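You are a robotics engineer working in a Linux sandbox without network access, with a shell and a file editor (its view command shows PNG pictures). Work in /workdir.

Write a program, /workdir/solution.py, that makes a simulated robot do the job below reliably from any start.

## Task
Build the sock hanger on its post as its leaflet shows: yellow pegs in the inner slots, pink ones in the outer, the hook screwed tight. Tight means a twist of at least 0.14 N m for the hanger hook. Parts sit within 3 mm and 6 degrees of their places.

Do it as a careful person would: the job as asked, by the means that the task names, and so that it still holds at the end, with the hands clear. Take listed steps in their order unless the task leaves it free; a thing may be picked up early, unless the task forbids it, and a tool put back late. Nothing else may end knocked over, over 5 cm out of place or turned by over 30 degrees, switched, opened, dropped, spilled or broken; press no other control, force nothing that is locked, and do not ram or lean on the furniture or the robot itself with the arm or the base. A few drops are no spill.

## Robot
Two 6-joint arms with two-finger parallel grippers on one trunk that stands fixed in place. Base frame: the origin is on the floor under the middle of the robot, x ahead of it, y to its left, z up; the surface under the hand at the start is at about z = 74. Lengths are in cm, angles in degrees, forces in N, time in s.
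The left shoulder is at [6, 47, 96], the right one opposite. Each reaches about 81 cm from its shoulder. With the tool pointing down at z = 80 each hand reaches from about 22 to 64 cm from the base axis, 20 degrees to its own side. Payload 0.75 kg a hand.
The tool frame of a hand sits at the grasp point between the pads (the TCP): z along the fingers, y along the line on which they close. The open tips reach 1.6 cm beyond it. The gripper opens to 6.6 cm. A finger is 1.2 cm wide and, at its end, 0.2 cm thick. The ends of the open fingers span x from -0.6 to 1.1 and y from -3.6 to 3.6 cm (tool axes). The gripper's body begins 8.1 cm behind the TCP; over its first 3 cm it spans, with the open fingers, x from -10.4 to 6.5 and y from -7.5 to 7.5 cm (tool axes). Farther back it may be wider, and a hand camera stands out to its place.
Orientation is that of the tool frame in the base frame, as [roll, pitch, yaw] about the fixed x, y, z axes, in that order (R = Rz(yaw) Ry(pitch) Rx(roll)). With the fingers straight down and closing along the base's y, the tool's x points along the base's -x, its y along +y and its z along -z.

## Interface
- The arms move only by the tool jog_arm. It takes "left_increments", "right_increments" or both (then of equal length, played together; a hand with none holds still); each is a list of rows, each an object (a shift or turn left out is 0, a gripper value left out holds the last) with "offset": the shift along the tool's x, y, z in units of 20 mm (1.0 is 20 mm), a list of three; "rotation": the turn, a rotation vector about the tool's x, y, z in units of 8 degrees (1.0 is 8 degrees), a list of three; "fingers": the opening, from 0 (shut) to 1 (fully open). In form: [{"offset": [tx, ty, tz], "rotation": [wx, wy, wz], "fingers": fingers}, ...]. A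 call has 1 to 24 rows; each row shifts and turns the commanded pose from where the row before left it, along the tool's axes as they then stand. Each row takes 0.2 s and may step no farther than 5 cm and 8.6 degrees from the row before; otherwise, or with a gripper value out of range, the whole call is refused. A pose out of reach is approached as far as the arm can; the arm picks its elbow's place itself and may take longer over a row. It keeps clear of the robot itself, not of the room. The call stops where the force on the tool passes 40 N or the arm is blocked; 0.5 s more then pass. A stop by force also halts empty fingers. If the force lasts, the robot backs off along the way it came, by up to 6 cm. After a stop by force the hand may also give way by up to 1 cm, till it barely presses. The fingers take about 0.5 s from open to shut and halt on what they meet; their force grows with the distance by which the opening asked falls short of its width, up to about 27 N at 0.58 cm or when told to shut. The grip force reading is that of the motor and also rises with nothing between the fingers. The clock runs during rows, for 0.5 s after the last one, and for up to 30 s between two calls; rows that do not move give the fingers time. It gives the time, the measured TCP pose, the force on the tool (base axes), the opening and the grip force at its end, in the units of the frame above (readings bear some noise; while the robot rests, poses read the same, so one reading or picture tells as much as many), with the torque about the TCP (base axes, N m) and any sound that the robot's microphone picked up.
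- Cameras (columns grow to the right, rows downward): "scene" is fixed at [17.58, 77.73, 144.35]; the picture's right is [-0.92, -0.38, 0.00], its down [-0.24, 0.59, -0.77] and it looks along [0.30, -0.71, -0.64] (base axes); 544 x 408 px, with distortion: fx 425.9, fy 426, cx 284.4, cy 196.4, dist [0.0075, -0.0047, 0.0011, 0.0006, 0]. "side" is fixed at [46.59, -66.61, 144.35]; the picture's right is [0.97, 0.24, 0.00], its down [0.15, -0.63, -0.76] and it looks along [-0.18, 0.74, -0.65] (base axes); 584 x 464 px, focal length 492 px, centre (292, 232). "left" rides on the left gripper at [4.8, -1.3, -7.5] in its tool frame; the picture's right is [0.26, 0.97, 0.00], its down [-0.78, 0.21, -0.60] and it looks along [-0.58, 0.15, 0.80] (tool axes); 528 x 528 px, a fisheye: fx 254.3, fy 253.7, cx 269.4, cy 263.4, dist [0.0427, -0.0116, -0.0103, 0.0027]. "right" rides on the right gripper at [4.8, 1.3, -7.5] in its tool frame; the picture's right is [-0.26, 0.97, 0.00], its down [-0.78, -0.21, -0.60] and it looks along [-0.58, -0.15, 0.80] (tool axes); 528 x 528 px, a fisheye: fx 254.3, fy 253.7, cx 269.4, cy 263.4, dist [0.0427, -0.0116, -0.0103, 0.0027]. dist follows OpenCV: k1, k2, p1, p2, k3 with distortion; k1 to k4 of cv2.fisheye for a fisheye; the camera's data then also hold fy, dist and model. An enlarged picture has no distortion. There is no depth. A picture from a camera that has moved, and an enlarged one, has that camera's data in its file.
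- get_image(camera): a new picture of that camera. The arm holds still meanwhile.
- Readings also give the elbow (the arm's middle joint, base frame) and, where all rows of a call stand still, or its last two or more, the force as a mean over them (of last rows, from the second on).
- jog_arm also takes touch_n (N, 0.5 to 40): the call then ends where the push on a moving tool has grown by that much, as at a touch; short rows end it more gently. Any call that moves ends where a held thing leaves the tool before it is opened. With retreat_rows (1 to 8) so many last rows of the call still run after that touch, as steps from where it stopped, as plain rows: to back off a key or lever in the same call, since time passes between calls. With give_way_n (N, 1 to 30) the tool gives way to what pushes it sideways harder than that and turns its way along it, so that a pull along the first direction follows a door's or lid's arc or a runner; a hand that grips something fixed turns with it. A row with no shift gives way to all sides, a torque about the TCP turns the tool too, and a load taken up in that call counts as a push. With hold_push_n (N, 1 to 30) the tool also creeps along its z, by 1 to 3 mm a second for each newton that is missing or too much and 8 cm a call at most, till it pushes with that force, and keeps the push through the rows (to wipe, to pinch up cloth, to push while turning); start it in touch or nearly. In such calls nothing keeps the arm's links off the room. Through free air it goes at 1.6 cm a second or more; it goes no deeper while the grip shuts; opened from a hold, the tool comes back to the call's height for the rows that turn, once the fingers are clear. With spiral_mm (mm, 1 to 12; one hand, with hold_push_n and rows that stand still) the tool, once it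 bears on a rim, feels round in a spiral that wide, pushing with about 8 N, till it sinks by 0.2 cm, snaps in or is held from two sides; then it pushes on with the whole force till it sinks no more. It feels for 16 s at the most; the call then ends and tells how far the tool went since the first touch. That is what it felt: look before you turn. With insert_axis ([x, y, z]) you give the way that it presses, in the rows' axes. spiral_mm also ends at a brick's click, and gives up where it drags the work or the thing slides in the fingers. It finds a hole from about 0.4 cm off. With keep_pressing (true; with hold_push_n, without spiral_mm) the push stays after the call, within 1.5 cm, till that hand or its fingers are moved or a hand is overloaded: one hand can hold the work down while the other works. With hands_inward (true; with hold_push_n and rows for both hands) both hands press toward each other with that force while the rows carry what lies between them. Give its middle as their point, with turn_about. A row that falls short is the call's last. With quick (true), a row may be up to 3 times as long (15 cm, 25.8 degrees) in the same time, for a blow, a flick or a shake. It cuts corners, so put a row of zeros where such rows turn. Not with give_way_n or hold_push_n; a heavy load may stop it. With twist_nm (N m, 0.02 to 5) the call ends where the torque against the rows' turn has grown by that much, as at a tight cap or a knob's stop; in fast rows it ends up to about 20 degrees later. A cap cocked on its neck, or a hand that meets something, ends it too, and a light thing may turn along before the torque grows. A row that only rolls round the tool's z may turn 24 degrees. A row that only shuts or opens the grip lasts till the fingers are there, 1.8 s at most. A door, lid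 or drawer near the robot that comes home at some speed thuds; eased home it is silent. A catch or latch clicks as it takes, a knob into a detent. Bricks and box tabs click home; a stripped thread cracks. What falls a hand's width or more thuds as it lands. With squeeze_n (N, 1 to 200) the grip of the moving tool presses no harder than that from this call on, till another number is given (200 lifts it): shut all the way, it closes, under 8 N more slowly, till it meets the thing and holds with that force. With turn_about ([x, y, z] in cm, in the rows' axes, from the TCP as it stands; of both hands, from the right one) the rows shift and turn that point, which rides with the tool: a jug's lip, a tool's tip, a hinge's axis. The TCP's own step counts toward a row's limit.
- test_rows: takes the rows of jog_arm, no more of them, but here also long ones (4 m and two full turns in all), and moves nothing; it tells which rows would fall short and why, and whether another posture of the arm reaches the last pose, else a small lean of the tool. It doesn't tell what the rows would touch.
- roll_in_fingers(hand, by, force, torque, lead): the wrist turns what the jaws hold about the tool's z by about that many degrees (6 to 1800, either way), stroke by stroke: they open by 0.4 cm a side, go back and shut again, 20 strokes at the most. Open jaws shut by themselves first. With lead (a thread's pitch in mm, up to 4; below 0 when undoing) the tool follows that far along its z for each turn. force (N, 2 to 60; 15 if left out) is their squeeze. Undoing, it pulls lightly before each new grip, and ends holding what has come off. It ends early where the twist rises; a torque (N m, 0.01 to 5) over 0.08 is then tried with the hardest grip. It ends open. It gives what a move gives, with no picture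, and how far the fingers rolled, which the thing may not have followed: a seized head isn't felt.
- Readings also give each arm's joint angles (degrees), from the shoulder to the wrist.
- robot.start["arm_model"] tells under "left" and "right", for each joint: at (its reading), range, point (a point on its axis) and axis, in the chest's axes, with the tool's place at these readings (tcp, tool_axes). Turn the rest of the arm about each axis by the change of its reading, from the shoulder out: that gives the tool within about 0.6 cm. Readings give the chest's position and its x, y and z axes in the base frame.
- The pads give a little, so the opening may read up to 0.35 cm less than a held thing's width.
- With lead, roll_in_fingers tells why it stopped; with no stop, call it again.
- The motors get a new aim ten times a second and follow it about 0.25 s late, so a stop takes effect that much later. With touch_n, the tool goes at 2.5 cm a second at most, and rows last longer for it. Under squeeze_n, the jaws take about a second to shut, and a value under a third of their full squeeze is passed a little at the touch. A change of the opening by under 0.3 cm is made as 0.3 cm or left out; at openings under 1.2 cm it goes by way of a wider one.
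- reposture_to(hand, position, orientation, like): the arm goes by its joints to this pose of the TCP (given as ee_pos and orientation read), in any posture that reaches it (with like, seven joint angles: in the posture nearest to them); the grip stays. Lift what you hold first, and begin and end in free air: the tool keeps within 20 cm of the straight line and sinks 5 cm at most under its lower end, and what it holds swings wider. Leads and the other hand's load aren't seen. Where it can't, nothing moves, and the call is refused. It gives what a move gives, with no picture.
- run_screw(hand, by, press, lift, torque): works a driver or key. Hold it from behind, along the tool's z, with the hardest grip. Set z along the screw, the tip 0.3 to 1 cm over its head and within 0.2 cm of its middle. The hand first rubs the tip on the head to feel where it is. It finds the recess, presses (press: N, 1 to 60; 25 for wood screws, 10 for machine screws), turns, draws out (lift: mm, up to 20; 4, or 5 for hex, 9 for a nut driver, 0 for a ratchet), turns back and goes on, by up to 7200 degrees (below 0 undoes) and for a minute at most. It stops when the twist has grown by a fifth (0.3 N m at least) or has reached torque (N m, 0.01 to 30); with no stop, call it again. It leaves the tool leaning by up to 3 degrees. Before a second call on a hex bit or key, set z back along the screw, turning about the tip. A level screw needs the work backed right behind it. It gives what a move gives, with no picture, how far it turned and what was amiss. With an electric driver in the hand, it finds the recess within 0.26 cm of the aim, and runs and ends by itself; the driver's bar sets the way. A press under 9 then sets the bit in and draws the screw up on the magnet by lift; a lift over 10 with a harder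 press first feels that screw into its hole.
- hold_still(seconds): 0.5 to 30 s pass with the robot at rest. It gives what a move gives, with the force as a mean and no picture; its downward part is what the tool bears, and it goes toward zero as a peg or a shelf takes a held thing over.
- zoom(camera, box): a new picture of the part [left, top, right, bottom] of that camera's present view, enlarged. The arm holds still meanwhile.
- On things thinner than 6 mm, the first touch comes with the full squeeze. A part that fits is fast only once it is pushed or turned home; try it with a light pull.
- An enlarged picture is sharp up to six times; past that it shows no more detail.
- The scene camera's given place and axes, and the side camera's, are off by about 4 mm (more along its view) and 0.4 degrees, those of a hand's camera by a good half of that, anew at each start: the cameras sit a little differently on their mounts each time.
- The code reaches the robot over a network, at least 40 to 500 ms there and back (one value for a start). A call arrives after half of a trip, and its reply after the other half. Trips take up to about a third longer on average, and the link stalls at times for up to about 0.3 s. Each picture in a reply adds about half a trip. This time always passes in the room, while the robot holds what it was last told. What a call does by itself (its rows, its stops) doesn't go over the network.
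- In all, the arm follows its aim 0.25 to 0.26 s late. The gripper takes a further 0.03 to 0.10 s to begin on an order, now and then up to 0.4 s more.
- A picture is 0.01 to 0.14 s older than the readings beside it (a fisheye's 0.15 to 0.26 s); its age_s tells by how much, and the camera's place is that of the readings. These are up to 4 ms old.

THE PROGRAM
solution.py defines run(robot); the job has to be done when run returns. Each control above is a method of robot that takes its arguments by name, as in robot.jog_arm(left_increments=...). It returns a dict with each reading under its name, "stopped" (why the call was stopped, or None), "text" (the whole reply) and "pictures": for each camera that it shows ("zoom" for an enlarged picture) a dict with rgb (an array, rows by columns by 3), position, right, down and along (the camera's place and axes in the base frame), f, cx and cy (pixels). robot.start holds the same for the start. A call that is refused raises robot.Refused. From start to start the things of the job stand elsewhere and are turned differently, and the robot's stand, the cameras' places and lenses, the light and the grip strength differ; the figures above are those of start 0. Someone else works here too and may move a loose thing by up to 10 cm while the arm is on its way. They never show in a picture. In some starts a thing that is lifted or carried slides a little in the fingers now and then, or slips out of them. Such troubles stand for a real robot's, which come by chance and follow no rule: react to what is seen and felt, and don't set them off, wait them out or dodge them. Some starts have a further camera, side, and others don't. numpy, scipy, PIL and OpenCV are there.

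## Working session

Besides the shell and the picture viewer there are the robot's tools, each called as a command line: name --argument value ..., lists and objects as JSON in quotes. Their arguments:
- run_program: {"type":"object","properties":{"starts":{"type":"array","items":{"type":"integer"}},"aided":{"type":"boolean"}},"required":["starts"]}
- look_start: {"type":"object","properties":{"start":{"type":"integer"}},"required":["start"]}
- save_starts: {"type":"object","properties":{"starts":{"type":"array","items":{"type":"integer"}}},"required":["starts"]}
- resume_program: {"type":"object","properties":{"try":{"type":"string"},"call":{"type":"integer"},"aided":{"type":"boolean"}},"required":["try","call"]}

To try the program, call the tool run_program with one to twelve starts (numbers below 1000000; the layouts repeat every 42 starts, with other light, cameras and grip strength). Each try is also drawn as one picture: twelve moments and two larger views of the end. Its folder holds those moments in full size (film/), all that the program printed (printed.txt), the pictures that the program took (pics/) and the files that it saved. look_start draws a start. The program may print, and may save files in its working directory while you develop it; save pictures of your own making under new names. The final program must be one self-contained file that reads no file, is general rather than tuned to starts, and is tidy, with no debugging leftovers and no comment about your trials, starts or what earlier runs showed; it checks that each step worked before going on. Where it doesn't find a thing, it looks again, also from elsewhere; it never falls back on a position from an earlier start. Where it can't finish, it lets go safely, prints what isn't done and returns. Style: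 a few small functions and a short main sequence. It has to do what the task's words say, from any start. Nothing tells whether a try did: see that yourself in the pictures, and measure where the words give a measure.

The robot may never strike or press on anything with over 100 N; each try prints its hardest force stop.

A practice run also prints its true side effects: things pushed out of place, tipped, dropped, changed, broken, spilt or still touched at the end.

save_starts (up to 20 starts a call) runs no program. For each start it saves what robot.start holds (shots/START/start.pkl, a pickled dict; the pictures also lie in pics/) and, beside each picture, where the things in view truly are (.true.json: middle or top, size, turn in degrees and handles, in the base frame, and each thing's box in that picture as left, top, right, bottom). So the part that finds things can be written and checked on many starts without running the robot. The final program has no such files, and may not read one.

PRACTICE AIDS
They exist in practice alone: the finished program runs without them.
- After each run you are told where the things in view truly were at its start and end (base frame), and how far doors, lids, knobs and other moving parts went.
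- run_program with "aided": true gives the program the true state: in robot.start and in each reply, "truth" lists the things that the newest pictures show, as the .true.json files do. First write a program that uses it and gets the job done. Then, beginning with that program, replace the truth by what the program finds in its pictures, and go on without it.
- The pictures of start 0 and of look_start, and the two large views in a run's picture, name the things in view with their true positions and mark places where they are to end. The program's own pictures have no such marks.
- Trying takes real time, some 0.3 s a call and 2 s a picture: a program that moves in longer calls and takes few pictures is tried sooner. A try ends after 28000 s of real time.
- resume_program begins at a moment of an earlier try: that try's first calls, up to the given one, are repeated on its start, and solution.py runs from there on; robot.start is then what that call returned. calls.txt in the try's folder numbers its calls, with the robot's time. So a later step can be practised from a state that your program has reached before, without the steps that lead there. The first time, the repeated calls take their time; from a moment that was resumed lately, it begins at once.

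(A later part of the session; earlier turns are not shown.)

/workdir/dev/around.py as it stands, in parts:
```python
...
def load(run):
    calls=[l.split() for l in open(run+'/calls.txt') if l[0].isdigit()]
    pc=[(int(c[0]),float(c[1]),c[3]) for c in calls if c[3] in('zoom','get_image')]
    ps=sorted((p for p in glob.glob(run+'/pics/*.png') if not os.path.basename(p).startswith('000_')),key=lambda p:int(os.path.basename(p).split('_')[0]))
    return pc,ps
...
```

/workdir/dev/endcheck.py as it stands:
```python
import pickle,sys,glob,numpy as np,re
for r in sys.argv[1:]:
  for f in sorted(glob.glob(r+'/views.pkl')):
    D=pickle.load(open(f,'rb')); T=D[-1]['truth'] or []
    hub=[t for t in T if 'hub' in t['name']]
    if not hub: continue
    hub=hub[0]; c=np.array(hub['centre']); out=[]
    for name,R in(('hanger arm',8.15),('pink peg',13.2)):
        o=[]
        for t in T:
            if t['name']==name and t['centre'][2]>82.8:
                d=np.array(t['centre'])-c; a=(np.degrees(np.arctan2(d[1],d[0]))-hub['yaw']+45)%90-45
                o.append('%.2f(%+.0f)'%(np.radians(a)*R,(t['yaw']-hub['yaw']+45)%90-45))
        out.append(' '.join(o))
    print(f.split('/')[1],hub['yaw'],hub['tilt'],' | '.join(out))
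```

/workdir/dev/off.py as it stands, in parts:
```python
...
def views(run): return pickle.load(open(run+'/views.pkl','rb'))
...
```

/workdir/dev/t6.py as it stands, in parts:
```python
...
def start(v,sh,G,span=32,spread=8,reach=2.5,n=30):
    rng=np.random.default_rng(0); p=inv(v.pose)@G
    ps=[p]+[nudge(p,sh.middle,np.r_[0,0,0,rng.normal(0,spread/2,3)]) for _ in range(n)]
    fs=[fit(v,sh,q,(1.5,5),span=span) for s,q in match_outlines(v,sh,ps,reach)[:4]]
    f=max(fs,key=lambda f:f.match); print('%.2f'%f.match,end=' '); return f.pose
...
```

View /tmp/ends.png

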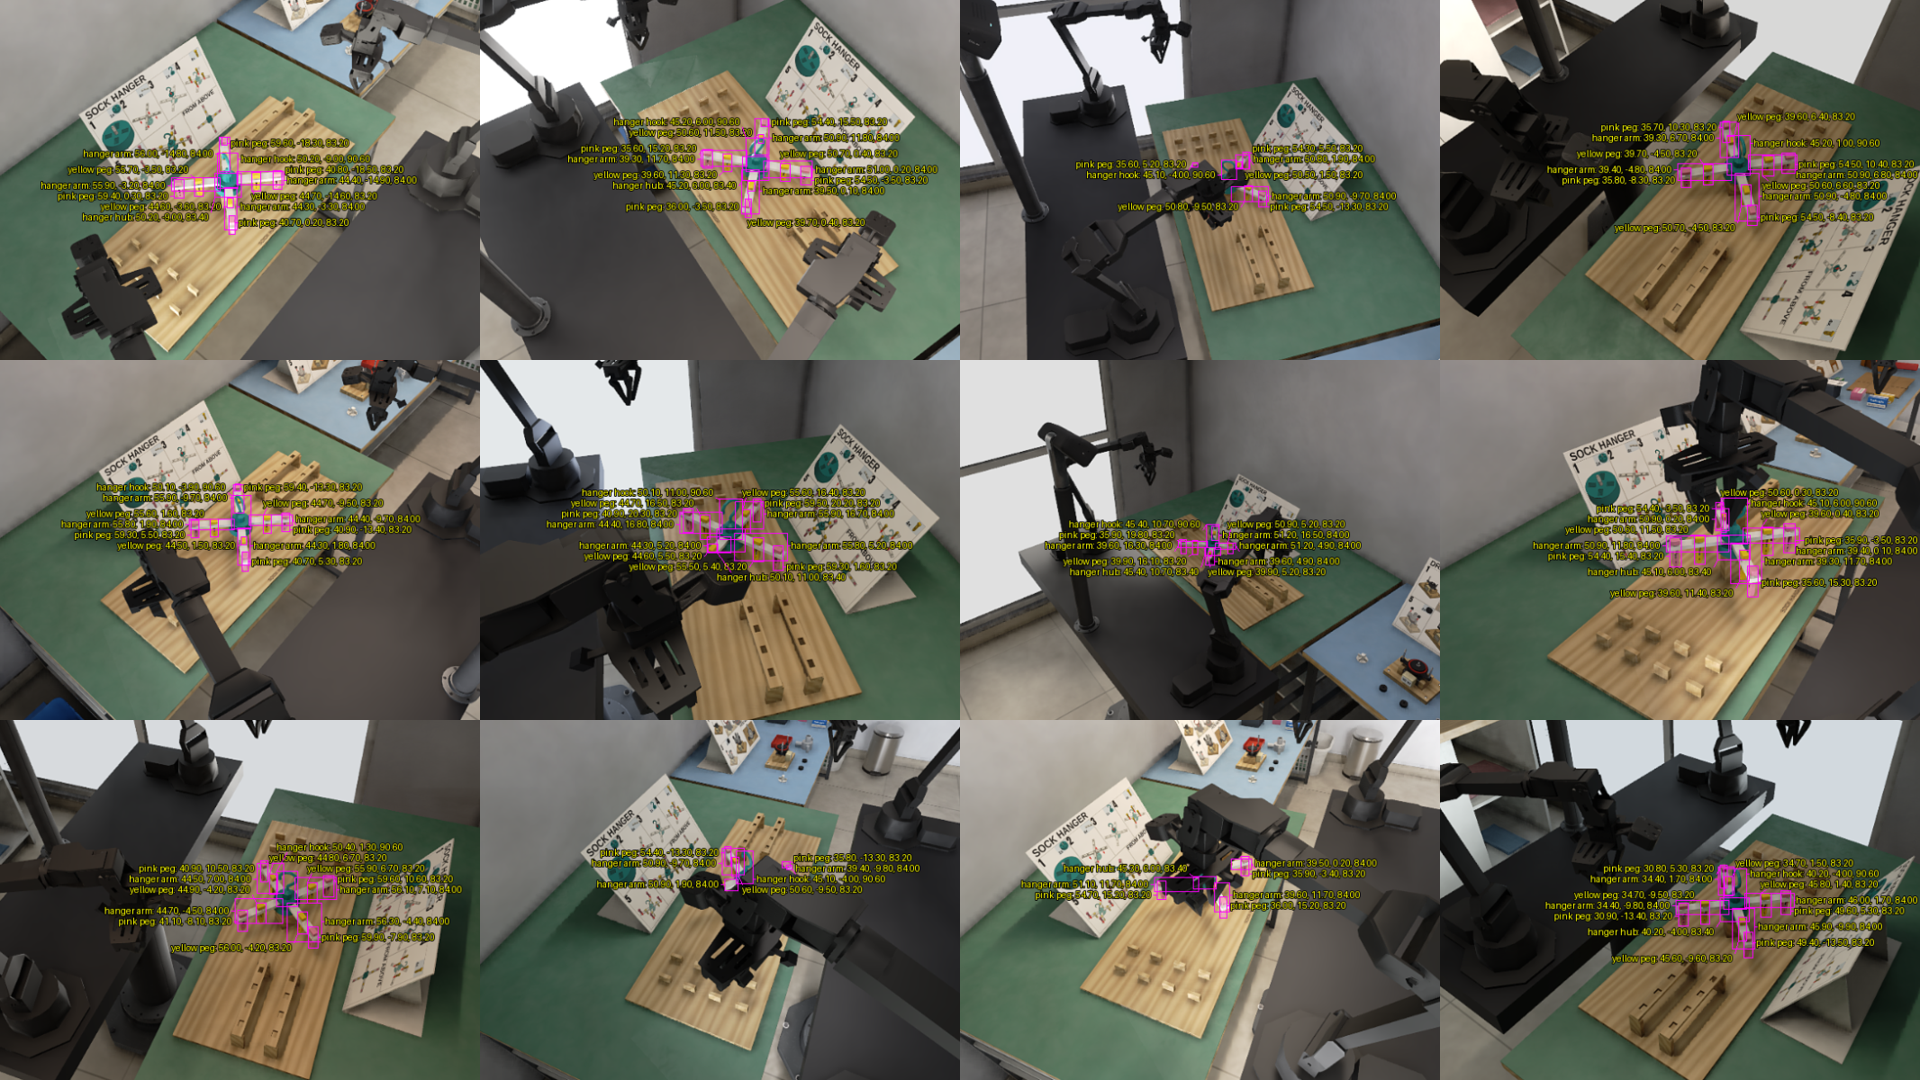

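```bash
cd /workdir && python - <<'E'
import pickle,glob
D=pickle.load(open('runs/057_start351/views.pkl','rb'))
for t in D[-1]['truth'][:16]: print({k:v for k,v in t.items() if k not in('box','handles')})
E
python dev/endcheck.py 'runs/053*' 'runs/057*'; sed -n 1288,1330p solution.py; for s in 354 358 359 363; do tail -3 runs/058_start$s/calls.txt; done; ls runs | grep -E "^05[5-6]"; cat runs/056_start344/solution.py | tail -40
```

```text
{'name': 'hanger arm', 'centre': [34.4, 1.8, 84.0], 'size': [13.7, 2.2, 3.0], 'yaw': 135.0, 'tilt': 0, 'foot_top_z': [82.5, 85.5]}
{'name': 'hanger arm', 'centre': [34.4, -9.7, 84.0], 'size': [13.7, 2.2, 3.0], 'yaw': -135.0, 'tilt': 0, 'foot_top_z': [82.5, 85.5]}
{'name': 'hanger arm', 'centre': [46.0, 1.8, 84.0], 'size': [13.7, 2.2, 3.0], 'yaw': 45.0, 'tilt': 0, 'foot_top_z': [82.5, 85.5]}
{'name': 'hanger arm', 'centre': [46.0, -9.8, 84.0], 'size': [13.7, 2.2, 3.0], 'yaw': -45.0, 'tilt': 0, 'foot_top_z': [82.5, 85.5]}
{'name': 'yellow peg', 'centre': [34.6, 1.5, 83.2], 'size': [2.2, 1.4, 7.0], 'yaw': -44.0, 'tilt': 0, 'foot_top_z': [79.7, 86.7]}
{'name': 'yellow peg', 'centre': [45.7, -9.4, 83.2], 'size': [2.2, 1.4, 7.0], 'yaw': -45.0, 'tilt': 0, 'foot_top_z': [79.7, 86.7]}
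{'name': 'yellow peg', 'centre': [34.7, -9.5, 83.2], 'size': [2.2, 1.4, 7.0], 'yaw': 45.0, 'tilt': 0, 'foot_top_z': [79.7, 86.7]}
{'name': 'yellow peg', 'centre': [45.6, 1.6, 83.2], 'size': [2.2, 1.4, 7.0], 'yaw': 45.0, 'tilt': 0, 'foot_top_z': [79.7, 86.7]}
{'name': 'pink peg', 'centre': [30.8, -13.3, 83.2], 'size': [2.2, 1.4, 7.0], 'yaw': -135.0, 'tilt': 0, 'foot_top_z': [79.7, 86.7]}
{'name': 'pink peg', 'centre': [49.5, -13.4, 83.2], 'size': [2.2, 1.4, 7.0], 'yaw': -46.0, 'tilt': 0, 'foot_top_z': [79.7, 86.7]}
{'name': 'pink peg', 'centre': [49.5, 5.4, 83.2], 'size': [2.2, 1.4, 7.0], 'yaw': -135.0, 'tilt': 0, 'foot_top_z': [79.7, 86.7]}
{'name': 'pink peg', 'centre': [30.8, 5.4, 83.2], 'size': [2.2, 1.4, 7.0], 'yaw': -45.0, 'tilt': 0, 'foot_top_z': [79.7, 86.7]}
{'name': 'hanger hook', 'centre': [40.2, -3.9, 90.6], 'size': [5.6, 5.6, 10.2], 'yaw': -158.0, 'tilt': 0, 'foot_top_z': [85.5, 95.7]}
{'name': 'hanger hub', 'centre': [40.2, -3.9, 83.4], 'size': [7.2, 7.2, 7.0], 'yaw': -45.0, 'tilt': 0, 'foot_top_z': [79.9, 86.9]}
{'name': 'sock hanger board', 'centre': [40.7, -3.9, 77.8], 'size': [82.0, 33.6, 7.6], 'yaw': -90.0, 'tilt': 0, 'foot_top_z': [74.0, 81.6]}
{'name': 'sock hanger leaflet', 'centre': [71.9, -1.3, 87.3], 'size': [42.0, 19.3, 26.5], 'yaw': -92.0, 'tilt': 0, 'foot_top_z': [74.0, 100.5]}
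053_start306 -45.0 0 0.00(+0) 0.07(+0) 0.00(+1) -0.07(+0) | 0.00(+0) -0.07(+0) 0.14(+1) -0.07(-1)
053_start311 -45.0 0 0.07(+1) 0.00(+0) 0.00(+1) -0.00(+0) | 0.00(+0) 0.07(+0) -0.07(-3) 0.07(+1)
053_start314 -44.0 0 -0.07(-1) -0.07(+0) -0.07(+0) -0.14(-1) | -0.09(+0) -0.09(-1) -0.30(+1) -0.02(-1)
053_start319 -44.0 0 -0.07(+0) 0.07(+0) -0.14(-1) -0.07(-1) | -0.02(+0) -0.09(+0) -0.16(-1) -0.30(-1)
053_start328 -45.0 0 0.00(+0) 0.14(+0) 0.07(+1) -0.00(+0) | 0.00(+0) 0.07(-2) 0.21(+0) 0.21(+0)
053_start338 -45.0 0 0.00(+0) 0.07(+0) -0.07(+0) 0.00(+0) | 0.00(-1) -0.00(+0) 0.00(+0) 0.00(-1)
057_start302 -45.0 0 -0.07(+0) 0.07(+1) -0.00(+0) 0.00(+0) | -0.00(+0) -0.00(+0) 0.14(-2) 0.00(+0)
057_start344 -45.0 0 0.07(+0) -0.00(+0) 0.07(+0) 0.07(+1) | 0.07(+2) 0.00(+2) 0.21(+1) 0.14(+0)
057_start349 -45.0 0 0.00(+0) 0.07(+0) 0.00(+0) -0.07(+0) | 0.07(+0) -0.00(+0) -0.07(+0) 0.00(+0)
057_start351 -45.0 0 0.07(+0) -0.00(+0) -0.07(+0) -0.07(+0) | 0.00(+0) -0.14(-1) 0.00(+0) 0.07(+0)
                hand.line_to(shift(max(self.mate.depth + 1.2 - self.offset()[2], 0) * Z) @ hand.pose, 0.5)
                hand.line_to(self.waiting())
        return done

    def straighten(self):
        """A peg may have turned its arm in the socket: swing it to both ends of the hub's play, then to the middle."""
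        hand = self.hand
        for aim in (-HUB_PLAY, HUB_PLAY, 0):
            for _ in range(4):
                seen = self.see_target()
                off = aim - rotvec(inv(self.target.pose @ self.seat) @ self.goal)[2]
                swing = self.scene.hub.pose @ turn(np.clip(off, -5, 5) * Z) @ inv(self.scene.hub.pose)
                tool = swing @ hand.pose_at(hand.target)
                if not seen or off * np.sign(aim or off) < 0.45 or not hand.reaches(tool):
                    break
                hand.line_to(tool, 0.3)

    def inspect(self, part):
        """How high the part that was let go stands over its seat; None if it isn't to be seen there."""
        scene, hand = self.scene, self.hand
        others = itertools.islice(viewpoints(scene, hand, apply(self.goal, self.corner * [1, 1, 0]), 20), 0, 40, 20)
        for joints in itertools.chain([None], others):
            if joints is not None:
                scene.travel(hand, joints)
            self.see_target(3)
            view = hand.look(around(part, 1.5))
            screen(scene, hand, view, part)
            goal = inv(view.pose) @ self.goal
            found = best(fit(view, part.shape, goal @ shift(height * Z), ((0.2, 0.2, 0.5), 3), span)
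                         for height in np.arange(0, self.mate.depth - 0.5, 0.3) for span in (8, 16, 24))
            if found.match > GOOD:
                return (apply(inv(goal) @ found.pose, self.corner) - self.corner)[2]


# ---------------------------------------------------------------- choosing grasps and hands

SPARES = (1.6, 0), (0.9, 2)  # how much wider than a part the fingers come to it, with the risk of that
BACK = 5.0  # and from how far
SKEWS = (22, 1.2), (-22, 1.2), (42, 2.4), (-42, 2.4)  # turns of the fingers across a part, with the width that they add
ROLLS = (22, 0.9, 2.3), (45, 0.9, 2.3), (68, 0.5, 1.4)  # turns about an arm's length, with its half height and width
APART = 0.7  # the least room between the two grippers
HANDOVER = 3.0  # the cost of passing a part to the other hand
MEETINGS = (shift(box((-11, -3), range(-20, 21, 10), (8, 14, 20)))[:, None]
848 1436.1 s zoom
849 1442.5 s jog_arm
850 1443.9 s jog_arm
969 1615.1 s zoom
970 1621.5 s jog_arm
971 1622.4 s jog_arm
849 1266.2 s zoom
850 1272.4 s jog_arm
851 1273.4 s jog_arm
824 1181.7 s zoom
825 1188.0 s jog_arm
826 1189.1 s jog_arm
055_start344
056_start344
import numpy as np
from scipy.spatial.transform import Rotation
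def show(r, tag):
    z = Rotation.from_euler('xyz', r['right_orientation'], degrees=True).as_matrix()[:, 2]
    print(tag, 'q6 %.1f' % r['right_joint angles'][6], 'tw %.2f' % -(z @ r['right_moment']), 'Mz %.2f' % r['right_moment'][2], 'F', r['right_ft_force'], 'w', r['right_grip_width'], 'p', r['right_ee_pos'])
def truth(robot):
    r = robot.get_image(camera='right')
    print('   ', [(t['name'], t['yaw']) for t in r['truth'] if 'hook' in t['name'] or 'hub' in t['name']])
def run(robot):
    print(robot.start['right_joint angles'], robot.start['right_orientation'], robot.start['stopped']); show(robot.start, 'start'); truth(robot)
    show(robot.jog_arm(right_increments=[{'rotation': [0, 0, -1]}] * 3 + [{}] * 2), 'back')
    for k in range(18):
        r = robot.jog_arm(right_increments=[{'rotation': [0, 0, 3 / 8]}, {}, {}]); show(r, k)
        if k in (7, 11, 17): truth(robot)
```

```bash
cd /workdir && grep -n "HUB_PLAY *=" solution.py; sed -n 180,235p solution.py; python - <<'E'
import pickle
D=pickle.load(open('runs/057_start351/views.pkl','rb'))
print(D[-1].keys()); 
for t in D[-1]['truth'][8:15]: print(t)
E
cat shots/84/pics/*scene*.true.json 2>/dev/null | head -c 900
```

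```text
1169:HUB_PLAY = 2.1  # degrees that the hub can turn on its post, either way
        middles = poses[:, :3, :3] @ solids.middle + poses[:, :3, 3]
        for k in np.flatnonzero(norm(middles - np.clip(middles, low, high), axis=1) < solids.size + most):
            most = others[k].nearest(apply(poses[k], solids.rim), most)
            most = solids.nearest(apply(inv(poses[k]), others[k].rim), most)
            if most <= 0:
                return most
    return most


# ---------------------------------------------------------------- the parts, the board and the gripper

SLOTS = {'yellow': 7.8, 'pink': 13.2}  # the slots' distances from the hub's axis
ARM_TOP = 1.0
RING = 7.62  # how high the middle of the hook's ring is
TIP = np.array([0.33, 0, 1.6])  # between the fingers' ends, in the tool frame
CAMERA = np.array([4.8, 0, -7.5])  # about where it rides
WIDE_OPEN = 6.6


def hub_shape():
    """Origin: the middle of the top face. The sockets lie on the x and y axes."""
    edges = drum(3.6, -2.2, 0) + [(Z, 2.3 * Z, 0.4)]
    for k in range(4):
        edges += loop(apply(turn(90 * k * Z), rect((1.27, 2.93), (-0.53, 0.53), 0)))
    return Shape('teal', [cylinder(3.6, -2.2, 0), cylinder(0.4, 0, 2.4, 12)], edges)


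def arm_shapes():
    """An arm; its slots' rims alone; its tenon's edges alone; and the arm with the hub and the hook's foot.

    All in the hub's frame, with the arm in the socket on the x axis."""
    (a0, a1), (b0, b1) = [(r - 0.83, r + 0.83) for r in SLOTS.values()]
    length, width, slot, height = (1.3, 15.0), (-1.1, 1.1), (-0.57, 0.57), (0, ARM_TOP)
    tenon = ((1.3, 2.9), (-0.5, 0.5), (-2.0, 0))
    bodies = [box(length, ys, height) for ys in ((-1.1, -0.57), (0.57, 1.1))] + [box(*tenon[:2], (-2.0, ARM_TOP))]
    bodies += [box(xs, width, height) for xs in ((1.3, a0), (a1, b0), (b1, 15.0))]
    bar, stub, inner, outer = [prism(rect(xs, ys, zs[0]), rect(xs, ys, zs[1])) for xs, ys, zs in (
        (length, width, height), tenon, ((a0, a1), slot, height), ((b0, b1), slot, height))]
    discs, nut = ((3.6, -2.2, 0), (2.8, ARM_TOP, ARM_TOP + 0.6)), cylinder(1.3, ARM_TOP + 0.6, ARM_TOP + 2.55)
    return (Shape('white', bodies, bar + stub + inner + outer), Shape('white', bodies, inner[:8] + outer[:8], 0.07),
            Shape('white', bodies, stub[:4] + stub[8:], 0.07),
            Shape('white or teal', bodies + [cylinder(*disc) for disc in discs] + [nut],
                  bar + inner + outer + [edge for disc in discs for edge in drum(*disc)]))


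def peg_shapes(colour):
    """A peg, and its head alone. Origin: under the middle of the head."""
    core, bevel = ((-0.95, 0.95), (-0.55, 0.55), (0.15, 1.05)), 0.15
    outward = unit(np.array([v for v in itertools.product((-1.0, 0, 1), repeat=3) if any(v)]))
    head = (box(*core)[:, None] + bevel * outward).reshape(-1, 3)
    neck, knee, tip = [rect((-x, x), (-0.5, 0.5), z) for x, z in ((0.75, 0), (0.75, -4.8), (0.33, -5.8))]
    edges = prism(*[rect(*core[:2], z) for z in core[2]], bevel)
    body = loop(neck) + loop(tip) + [(a, b, 0) for a, b in zip([*neck, *knee], [*knee, *tip])]
    return Shape(colour, [head, np.vstack([neck, knee, tip])], edges + body, 0.1), Shape(colour, [head], edges, 0.07)


dict_keys(['hand', 'pic', 'jpg', 'pose', 'gains', 'mount', 'opening', 'truth', 'call', 't', 'fits'])
{'name': 'pink peg', 'centre': [30.8, -13.3, 83.2], 'size': [2.2, 1.4, 7.0], 'yaw': -135.0, 'tilt': 0, 'foot_top_z': [79.7, 86.7]}
{'name': 'pink peg', 'centre': [49.5, -13.4, 83.2], 'size': [2.2, 1.4, 7.0], 'yaw': -46.0, 'tilt': 0, 'foot_top_z': [79.7, 86.7]}
{'name': 'pink peg', 'centre': [49.5, 5.4, 83.2], 'size': [2.2, 1.4, 7.0], 'yaw': -135.0, 'tilt': 0, 'foot_top_z': [79.7, 86.7]}
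{'name': 'pink peg', 'centre': [30.8, 5.4, 83.2], 'size': [2.2, 1.4, 7.0], 'yaw': -45.0, 'tilt': 0, 'foot_top_z': [79.7, 86.7]}
{'name': 'hanger hook', 'centre': [40.2, -3.9, 90.6], 'size': [5.6, 5.6, 10.2], 'yaw': -158.0, 'tilt': 0, 'foot_top_z': [85.5, 95.7]}
{'name': 'hanger hub', 'centre': [40.2, -3.9, 83.4], 'size': [7.2, 7.2, 7.0], 'yaw': -45.0, 'tilt': 0, 'foot_top_z': [79.9, 86.9]}
{'name': 'sock hanger board', 'centre': [40.7, -3.9, 77.8], 'size': [82.0, 33.6, 7.6], 'yaw': -90.0, 'tilt': 0, 'foot_top_z': [74.0, 81.6]}
{"time_s": 0.0, "things": [{"name": "hanger arm", "centre": [53.8, 14.0, 75.5], "size": [13.7, 2.2, 3.0], "yaw": -101.0, "tilt": 9, "foot_top_z": [72.9, 78.1], "box": [136, 272, 152, 336]}, {"name": "hanger arm", "centre": [42.1, 14.5, 75.5], "size": [13.7, 2.2, 3.0], "yaw": 168.0, "tilt": 9, "foot_top_z": [72.9, 78.1], "box": [170, 270, 246, 293]}, {"name": "hanger arm", "centre": [47.4, 27.7, 75.8], "size": [13.7, 2.2, 3.0], "yaw": 146.0, "tilt": 72, "foot_top_z": [74.3, 77.3], "box": [161, 331, 249, 353]}, {"name": "hanger arm", "centre": [29.2, 35.3, 76.8], "size": [13.7, 2.2, 3.0], "yaw": -90.0, "tilt": 0, "foot_top_z": [75.3, 78.3], "box": [300, 298, 356, 375]}, {"name": "yellow peg", "centre": [47.7, -15.0, 79.0], "size": [2.2, 1.4, 7.0], "yaw": -90.0, "tilt": 0, "foot_top_z": [75.5, 82.5], "box": [129, 174, 138, 184]}, {"name": "yellow peg", "centre": [47.7, -25.0, 79.0], "size":
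```

```bash
cd /workdir && cat > /tmp/end2.py <<'E'
import numpy as np, io, contextlib
with contextlib.redirect_stdout(io.StringIO()): exec(open('/tmp/end.py').read())
rng=np.random.default_rng(0); N=400000
def u(a,n=N): return rng.uniform(-a,a,n)
def fold(a): return (a+45)%90-45
for s,(h,A,Y,P) in D.items():
    # (a) each peg from the slot of its own arm, rounded values as they are
    own=[]
    for g,R in((Y,7.8),(P,13.2)):
        for p in g:
            own.append(min(np.hypot(a[0]+(R-8.15)*np.cos(np.radians(a[2]))-p[0],a[1]+(R-8.15)*np.sin(np.radians(a[2]))-p[1]) for a in A))
    # (b) from the hub: all poses that round to the given values, with some play in sockets and slots
    H=300; hx=h[0]+u(.05,H); hy=h[1]+u(.05,H); hyaw=(h[2]+u(.5,H)) if h[2] is not None else -45+u(2.1,H)
    W=np.ones(H); worst=np.zeros((H,200))
    n=20000
    for a in A:
        y=min(Y,key=lambda q:np.hypot(q[0]-a[0],q[1]-a[1])); p=min(P,key=lambda q:np.hypot(q[0]-a[0],q[1]-a[1]))
        da,dl,dr=u(1.6,n),u(.03,n),u(.03,n); py,pp=[(u(.08,n),u(.07,n)) for _ in range(2)]
        for i in range(H):
            base=a[2]-fold(a[2]-hyaw[i]); e=np.exp(1j*np.radians(base)); c=hx[i]+1j*hy[i]
            f=np.exp(1j*np.radians(da)); at=lambda r,o=(0,0):2.1+dr+1j*dl+(r-2.1+o[0]+1j*o[1])*f
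            ok=abs(base+da-a[2])<=.5
            for q,z in((a,at(8.15)),(y,at(7.8,py)),(p,at(13.2,pp))):
                w=c+e*z; ok&=(abs(w.real-q[0])<=.05)&(abs(w.imag-q[1])<=.05)
            W[i]*=ok.mean()
            if ok.any(): worst[i]=np.maximum(worst[i],rng.choice(abs(at(13.2,pp)-13.2)[ok],200))
    v=10*worst[rng.choice(H,2000,p=W/W.sum())].ravel()
    print(s,'own slot <= %.1f mm | from hub %.1f mm (90%%: %.1f..%.1f), P(>3)=%.2f'%(10*max(own),np.median(v),*np.percentile(v,[5,95]),(v>3).mean()))
E
python /tmp/end2.py
```

```text
353 own slot <= 1.7 mm | from hub 1.3 mm (90%: 0.9..2.1), P(>3)=0.00
354 own slot <= 1.6 mm | from hub 2.7 mm (90%: 2.1..3.5), P(>3)=0.34
355 own slot <= 1.6 mm | from hub 1.3 mm (90%: 0.8..2.8), P(>3)=0.02
356 own slot <= 1.0 mm | from hub 1.9 mm (90%: 1.0..3.2), P(>3)=0.10
357 own slot <= 1.5 mm | from hub 1.9 mm (90%: 1.3..3.0), P(>3)=0.06
358 own slot <= 1.0 mm | from hub 2.7 mm (90%: 1.6..3.5), P(>3)=0.34
359 own slot <= 0.8 mm | from hub 2.5 mm (90%: 1.7..3.5), P(>3)=0.20
360 own slot <= 1.6 mm | from hub 1.8 mm (90%: 1.5..2.4), P(>3)=0.00
361 own slot <= 1.6 mm | from hub 1.8 mm (90%: 1.1..2.9), P(>3)=0.03
362 own slot <= 1.6 mm | from hub 1.9 mm (90%: 0.8..2.9), P(>3)=0.03
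363 own slot <= 0.8 mm | from hub 2.4 mm (90%: 1.6..3.2), P(>3)=0.14
364 own slot <= 0.8 mm | from hub 1.7 mm (90%: 1.2..2.7), P(>3)=0.01
```

```bash
cd /workdir && python - <<'E'
import json,glob,numpy as np,itertools
for f in sorted(glob.glob('shots/8[45]/pics/*side*.true.json')+glob.glob('shots/100[0-3]/pics/*side*.true.json')):
    c=json.load(open(f.replace('.true',''))); T=json.load(open(f))['things']
    R=np.array([c['right'],c['down'],c['along']])
    for t in T:
        if 'hub' in t['name']:
            y=np.radians(t['yaw']); Rz=np.array([[np.cos(y),-np.sin(y),0],[np.sin(y),np.cos(y),0],[0,0,1]])
            P=(np.array(list(itertools.product((-.5,.5),repeat=3)))*t['size'])@Rz.T+t['centre']
            q=(P-c['position'])@R.T; p=q[:,:2]/q[:,2:]*c['f']+[c['cx'],c['cy']]
            b=np.array(t['box']); print(f,b,b[2:]-b[:2],'obb size',(p.max(0)-p.min(0)).round(1), 'disc', round(7.2*c['f']/q[:,2].mean(),1))
E
```

```text
shots/1000/pics/000_side.true.json [284 233 328 272] [44 39] obb size [50.3 63.5] disc 43.5
shots/1001/pics/000_side.true.json [245 236 279 270] [34 34] obb size [37.7 47.8] disc 33.6
shots/1002/pics/000_side.true.json [221 203 254 232] [33 29] obb size [47.2 52.4] disc 31.4
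shots/1003/pics/000_side.true.json [281 231 302 249] [21 18] obb size [24.6 30. ] disc 20.8
shots/84/pics/000_side.true.json [302 237 323 254] [21 17] obb size [21.2 28.4] disc 20.4
shots/85/pics/000_side.true.json [319 194 358 231] [39 37] obb size [56.1 64.3] disc 38.2
```

```bash
cd /workdir && cat > /tmp/sc.py <<'E'
import glob,os,numpy as np
from PIL import Image,ImageDraw
rows=[]
for run in sorted(glob.glob('runs/058_start*')):
    calls=[l.split() for l in open(run+'/calls.txt') if l[0].isdigit()]
    idx=[i for i,c in enumerate(calls) if c[3] in('zoom','get_image')]
    ps=sorted((p for p in glob.glob(run+'/pics/*.png') if not os.path.basename(p).startswith('000_')),key=lambda p:int(os.path.basename(p).split('_')[0]))
    gaps=np.diff(idx)-1
    # strokes: runs of single zooms with 7 or more moves between them
    best=(0,0);k=0
    while k<len(gaps):
        j=k
        while j<len(gaps) and gaps[j]>=7: j+=1
        if j-k>best[1]-best[0]: best=(k,j)
        k=j+1
    a,b=best
    print(run[-3:],'calls',calls[idx[a]][0],'-',calls[idx[b]][0],'t',calls[idx[a]][1],'-',calls[idx[b]][1],'moves per stroke',[int(g) for g in gaps[a:b]])
E
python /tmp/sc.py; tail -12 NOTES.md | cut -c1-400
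```

```text
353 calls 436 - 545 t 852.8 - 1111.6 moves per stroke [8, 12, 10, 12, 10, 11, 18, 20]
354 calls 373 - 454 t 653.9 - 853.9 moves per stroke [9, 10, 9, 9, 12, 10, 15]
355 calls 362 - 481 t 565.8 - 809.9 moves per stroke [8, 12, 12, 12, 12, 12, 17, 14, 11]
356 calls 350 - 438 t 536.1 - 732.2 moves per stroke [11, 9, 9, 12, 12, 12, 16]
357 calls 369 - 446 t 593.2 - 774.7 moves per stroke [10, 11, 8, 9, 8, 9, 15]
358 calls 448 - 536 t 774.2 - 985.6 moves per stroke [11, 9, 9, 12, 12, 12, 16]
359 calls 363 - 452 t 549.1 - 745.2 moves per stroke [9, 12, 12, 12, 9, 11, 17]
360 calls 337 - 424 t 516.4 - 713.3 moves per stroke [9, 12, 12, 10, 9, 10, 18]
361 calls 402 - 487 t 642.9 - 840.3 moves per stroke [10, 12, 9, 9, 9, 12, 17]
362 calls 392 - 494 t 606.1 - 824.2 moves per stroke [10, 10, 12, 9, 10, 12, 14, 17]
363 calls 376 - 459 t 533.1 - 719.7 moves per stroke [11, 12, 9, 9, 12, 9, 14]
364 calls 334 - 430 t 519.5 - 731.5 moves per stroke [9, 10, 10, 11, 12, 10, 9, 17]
```

```bash
cd /workdir && awk '$1>=503 && $1<=546 {printf "%s:%s:%s ", $1,$2,substr($4,1,1)} END{print ""}' runs/058_start353/calls.txt; echo; awk '$1>=434 && $1<=482 {printf "%s:%s:%s ", $1,$2,substr($4,1,1)} END{print ""}' runs/058_start355/calls.txt; sed -n 634,690p solution.py; grep -n "^FORK" solution.py; head -3 runs/056_start344/calls.txt; cat runs/056_start344/printed.txt | cut -c1-110
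```

```text
503:1020.2:j 504:1022.8:j 505:1023.1:z 506:1030.3:j 507:1031.5:j 508:1033.0:j 509:1035.5:j 510:1036.6:j 511:1042.3:j 512:1044.3:j 513:1045.9:j 514:1047.4:j 515:1048.8:j 516:1050.4:j 517:1051.9:j 518:1053.3:j 519:1054.8:j 520:1056.3:j 521:1058.7:j 522:1059.7:j 523:1062.2:j 524:1062.6:z 525:1069.7:j 526:1071.9:j 527:1073.4:j 528:1074.9:j 529:1076.4:j 530:1078.9:j 531:1080.2:j 532:1082.8:j 533:1084.4:j 534:1086.3:j 535:1088.5:j 536:1089.9:j 537:1091.5:j 538:1093.0:j 539:1095.3:j 540:1096.6:j 541:1099.1:j 542:1105.4:j 543:1106.7:j 544:1111.2:j 545:1111.6:z 546:1114.4:j 

434:720.0:j 435:722.3:j 436:722.4:z 437:729.4:j 438:730.4:j 439:732.6:j 440:733.6:j 441:739.1:j 442:740.7:j 443:741.9:j 444:743.1:j 445:744.4:j 446:745.6:j 447:746.8:j 448:748.0:j 449:749.2:j 450:750.5:j 451:752.5:j 452:753.3:j 453:755.5:j 454:755.6:z 455:762.6:j 456:764.2:j 457:765.4:j 458:766.6:j 459:768.8:j 460:769.9:j 461:772.1:j 462:773.3:j 463:774.5:j 464:776.3:j 465:778.0:j 466:779.6:j 467:780.4:j 468:782.6:j 469:782.7:z 470:785.6:j 471:787.8:j 472:788.9:j 473:791.4:j 474:792.6:j 475:794.6:j 476:795.6:j 477:797.9:j 478:804.3:j 479:805.6:j 480:809.8:j 481:809.9:z 482:812.0:j 
    def jog(self, rows, **options):
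        """Play rows; gives why the robot stopped, if it did."""
        for first in range(0, len(rows), 24):
            self.update(self.robot.jog_arm(**{self.name + '_increments': rows[first:first + 24]}, **options))
            if self.reply['stopped']:
                self.restart()
                return self.reply['stopped']
            if 'out of reach' in self.reply['text']:
                self.restart(self.lead(self.joints))
                return 'it is out of reach'

    def follow(self, path, pace=3.5, still=2, **options):
        """Go through these joint angles, pace cm a row at most."""
        poses = [self.pose_at(self.aim)]
        for joints in path:
            self.way = np.clip(self.way + (joints - self.target) / 0.2, -1, 1)
            aim = np.clip(joints - self.offsets + self.lead(joints) + self.bias, LOW, HIGH)
            for count in itertools.count(1 + int(abs(aim - self.aim).max() / 15)):
                steps = self.pose_at(np.linspace(self.aim, aim, count + 1))
                if all(far <= pace and turned < 8.3 for far, turned in map(gap, steps, steps[1:])):
                    break
            poses += list(steps[1:])
            self.aim, self.target = aim, joints
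        stopped = self.jog(list(map(row_between, poses, poses[1:])) + [{}] * still, **options)
        self.aim, self.target = like(self.aim, self.reading), like(self.target, self.joints)
        if stopped and not options:
            raise Trouble(f'the {self.name} hand was stopped: {stopped}')
        return stopped

    def line_to(self, pose, step=1.0, **options):
        start = self.pose_at(self.target)
        far, turned = gap(start, pose)
        count = 1 + int(max(far / step, turned / 7))
        path = [self.target]
        for k in range(count):
            path.append(like(self.joints_for(blend(start, pose, (k + 1) / count)), path[-1]))
        if (np.abs(path[1:] - np.clip(path[1:], LOW, HIGH)) > [0, 3, 5, 3, 3, 3]).any():
            raise Trouble(f"the {self.name} hand can't go straight there")
        return self.follow(path[1:], **options)

    def miss(self):
        return gap(self.pose, self.pose_at(self.target))[0]

    def presses(self):
        return norm(self.reply[self.name + '_ft_force']) > 18

    def settle(self, within, tries=3):
        """In free air: correct the aim till the tool is this near to its target."""
        for _ in range(tries):
            if self.miss() < within or self.presses():
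                break
            goal, short, self.target = self.target, self.target - self.joints, self.joints
            self.bias = np.clip(self.bias + 0.8 * short * (self.way * short > 0), -2, 2)
            self.follow([goal])

    def set_fingers(self, opening, **options):
        self.jog([{'fingers': min(opening / WIDE_OPEN, 1.0)}], **options)
1532:FORK = 3.0  # the opening with which the fingers turn the hook by its ring
1 2.3 s jog_arm
2 5.3 s jog_arm
3 8.4 s jog_arm
[42.1, 48.4, 0.0, 40.8, -1.8, 62.6, -31.1] [-162.9, 23.0, -102.9] stopped in row 9 (right hand): the torque gr
start q6 -31.1 tw -0.02 Mz -0.02 F [-0.3, -0.7, 0.6] w 3.01 p [55.23, -3.25, 94.34]
    [('hanger hook', -57.0), ('hanger hub', -47.0)]
back q6 -55.4 tw -0.04 Mz -0.03 F [-0.2, -0.3, -0.7] w 3.01 p [55.07, -3.2, 94.11]
0 q6 -52.6 tw -0.02 Mz -0.02 F [1.8, 1.8, 1.0] w 3.01 p [55.13, -3.16, 94.28]
1 q6 -49.7 tw 0.02 Mz 0.01 F [4.1, 3.8, 1.1] w 3.01 p [55.17, -3.11, 94.27]
2 q6 -46.8 tw 0.01 Mz 0.01 F [-1.5, -1.7, 0.4] w 3.01 p [55.17, -3.19, 94.53]
3 q6 -43.9 tw 0.03 Mz 0.00 F [3.1, 3.1, 2.5] w 3.01 p [55.19, -3.05, 94.54]
4 q6 -40.9 tw 0.01 Mz -0.01 F [-2.0, -2.2, -1.5] w 3.01 p [55.1, -3.14, 94.33]
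5 q6 -37.4 tw -0.04 Mz -0.05 F [2.5, 3.3, 1.3] w 3.01 p [55.19, -3.18, 94.29]
6 q6 -34.6 tw -0.02 Mz -0.02 F [2.3, 2.0, 1.0] w 3.01 p [55.15, -3.21, 94.32]
7 q6 -31.5 tw 0.00 Mz 0.00 F [-3.0, -3.2, -0.8] w 3.01 p [55.17, -3.19, 94.32]
    [('hanger hook', -57.0), ('hanger hub', -47.0)]
8 q6 -28.9 tw 0.06 Mz 0.02 F [0.2, -0.1, -0.1] w 3.04 p [55.16, -3.2, 94.34]
9 q6 -26.6 tw 0.17 Mz 0.16 F [-1.7, -2.7, -1.5] w 3.11 p [55.22, -3.24, 94.33]
10 q6 -24.6 tw 0.31 Mz 0.28 F [3.3, 2.2, 2.1] w 3.18 p [55.25, -3.31, 94.31]
11 q6 -22.3 tw 0.44 Mz 0.40 F [2.3, 0.3, 0.1] w 3.25 p [55.29, -3.37, 94.32]
    [('hanger hook', -59.0), ('hanger hub', -48.0)]
12 q6 -17.7 tw 0.18 Mz 0.13 F [1.8, -0.3, -0.9] w 3.18 p [55.4, -3.45, 94.15]
13 q6 -14.9 tw 0.18 Mz 0.16 F [4.6, 3.9, 1.2] w 3.25 p [55.42, -3.5, 94.12]
14 q6 -11.9 tw 0.19 Mz 0.17 F [-0.8, -0.3, -1.3] w 3.25 p [55.38, -3.62, 94.15]
15 q6 -8.7 tw 0.21 Mz 0.20 F [1.7, 0.9, 0.1] w 3.29 p [55.42, -3.62, 94.14]
16 q6 -5.5 tw 0.17 Mz 0.14 F [5.3, 3.6, 1.4] w 3.22 p [55.48, -3.59, 94.08]
17 q6 -1.7 tw 0.02 Mz 0.02 F [2.4, 1.8, 0.3] w 3.08 p [55.43, -3.52, 94.12]
    [('hanger hook', -57.0), ('hanger hub', -45.0)]
```

```bash
cd /workdir && cat > solution.py <<'E'
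import numpy as np
from scipy.spatial.transform import Rotation
def run(robot):
    h = min(('left', 'right'), key=lambda n: robot.start[n + '_ee_pos'][2])
    def show(r, tag):
        z = Rotation.from_euler('xyz', r[h + '_orientation'], degrees=True).as_matrix()[:, 2]
        tw = -(z @ r[h + '_moment'])
        T = robot.get_image(camera=h)['truth']
        print(tag, 'q6 %.1f twist %.2f width %.2f' % (r[h + '_joint angles'][6], tw, r[h + '_grip_width']),
              [(t['name'][7:], t['yaw']) for t in T if 'hook' in t['name'] or 'hub' in t['name']])
        return tw
    print(h); show(robot.start, 'start')
    show(robot.jog_arm(**{h + '_increments': [{'rotation': [0, 0, -1]}] * 3 + [{}] * 2}), 'back')
    for k in range(14):
        if show(robot.jog_arm(**{h + '_increments': [{'rotation': [0, 0, 3 / 8]}, {}, {}]}), k) > 0.3:
            break
E
echo probe in place
```

```text
probe in place
```

resume_program --try "058_start353" --call 538 --aided true

```text
start 353: the program ran to its end; ended at 1112 s after 17 calls; force stops 0; side effects: hanger hook is still touched; picture: runs/059_start353/film.png
truly, at the start (base frame, cm): hanger arm middle [56.5, 16.2, 76.4], turned 88.0 degrees; hanger arm middle [45.4, -2.3, 75.5], turned -154.0 degrees; hanger arm middle [46.0, 21.8, 76.8], turned 116.0 degrees; hanger arm middle [43.4, 7.9, 75.5], turned 6.0 degrees; yellow peg middle [57.7, -30.0, 79.0], turned -90.0 degrees; yellow peg middle [57.7, -40.0, 79.0], turned -90.0 degrees; yellow peg middle [49.7, -45.0, 79.0], turned -90.0 degrees; yellow peg middle [49.7, -35.0, 79.0], turned -90.0 degrees; pink peg middle [57.7, -35.0, 79.0], turned -90.0 degrees; pink peg middle [57.7, -45.0, 79.0], turned -90.0 degrees; pink peg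 middle [49.7, -30.0, 79.0], turned -90.0 degrees; pink peg middle [49.7, -40.0, 79.0], turned -90.0 degrees; hanger hook middle [33.4, -32.9, 76.9], turned 129.0 degrees; hanger hub middle [50.2, -9.0, 83.4], turned -45.0 degrees; sock hanger board middle [50.7, -9.0, 77.8], turned -90.0 degrees
truly, at the end (base frame, cm): hanger arm middle [55.6, -15.1, 84.0], turned -48.0 degrees; hanger arm middle [56.3, -3.5, 83.9], turned 42.0 degrees; hanger arm middle [44.7, -2.9, 84.0], turned 132.0 degrees; hanger arm middle [44.1, -14.4, 84.1], turned -138.0 degrees; yellow peg middle [57.7, -30.0, 79.0], turned -90.0 degrees; yellow peg middle [57.7, -40.0, 79.0], turned -90.0 degrees; yellow peg middle [49.7, -45.0, 79.0], turned -90.0 degrees; yellow peg middle [49.7, -35.0, 79.0], turned -90.0 degrees; pink peg middle [57.7, -35.0, 79.0], turned -90.0 degrees; pink peg middle [57.7, -45.0, 79.0], turned -90.0 degrees; pink peg middle [49.7, -30.0, 79.0], turned -90.0 degrees; pink peg middle [49.7, -40.0, 79.0], turned -90.0 degrees; hanger hook middle [50.2, -8.9, 90.6], turned 150.0 degrees; hanger hub middle [50.2, -9.0, 83.4], turned -48.0 degrees; sock hanger board middle [50.7, -9.0, 77.8], turned -90.0 degrees; sock hanger leaflet middle [79.3, -13.6, 87.3], turned -92.0 degrees
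right
start q6 -53.8 twist 0.41 width 3.26 [('hook', 150.0), ('hub', -48.0)]
back q6 -74.8 twist -0.01 width 3.14 [('hook', 151.0), ('hub', -46.0)]
0 q6 -72.3 twist -0.03 width 3.14 [('hook', 151.0), ('hub', -46.0)]
1 q6 -69.2 twist -0.00 width 3.14 [('hook', 151.0), ('hub', -46.0)]
2 q6 -65.9 twist -0.02 width 3.14 [('hook', 151.0), ('hub', -46.0)]
3 q6 -62.8 twist -0.02 width 3.14 [('hook', 151.0), ('hub', -46.0)]
4 q6 -59.9 twist 0.03 width 3.14 [('hook', 151.0), ('hub', -47.0)]
5 q6 -58.0 twist 0.19 width 3.04 [('hook', 150.0), ('hub', -48.0)]
6 q6 -57.1 twist 0.49 width 3.07 [('hook', 150.0), ('hub', -48.0)]
```

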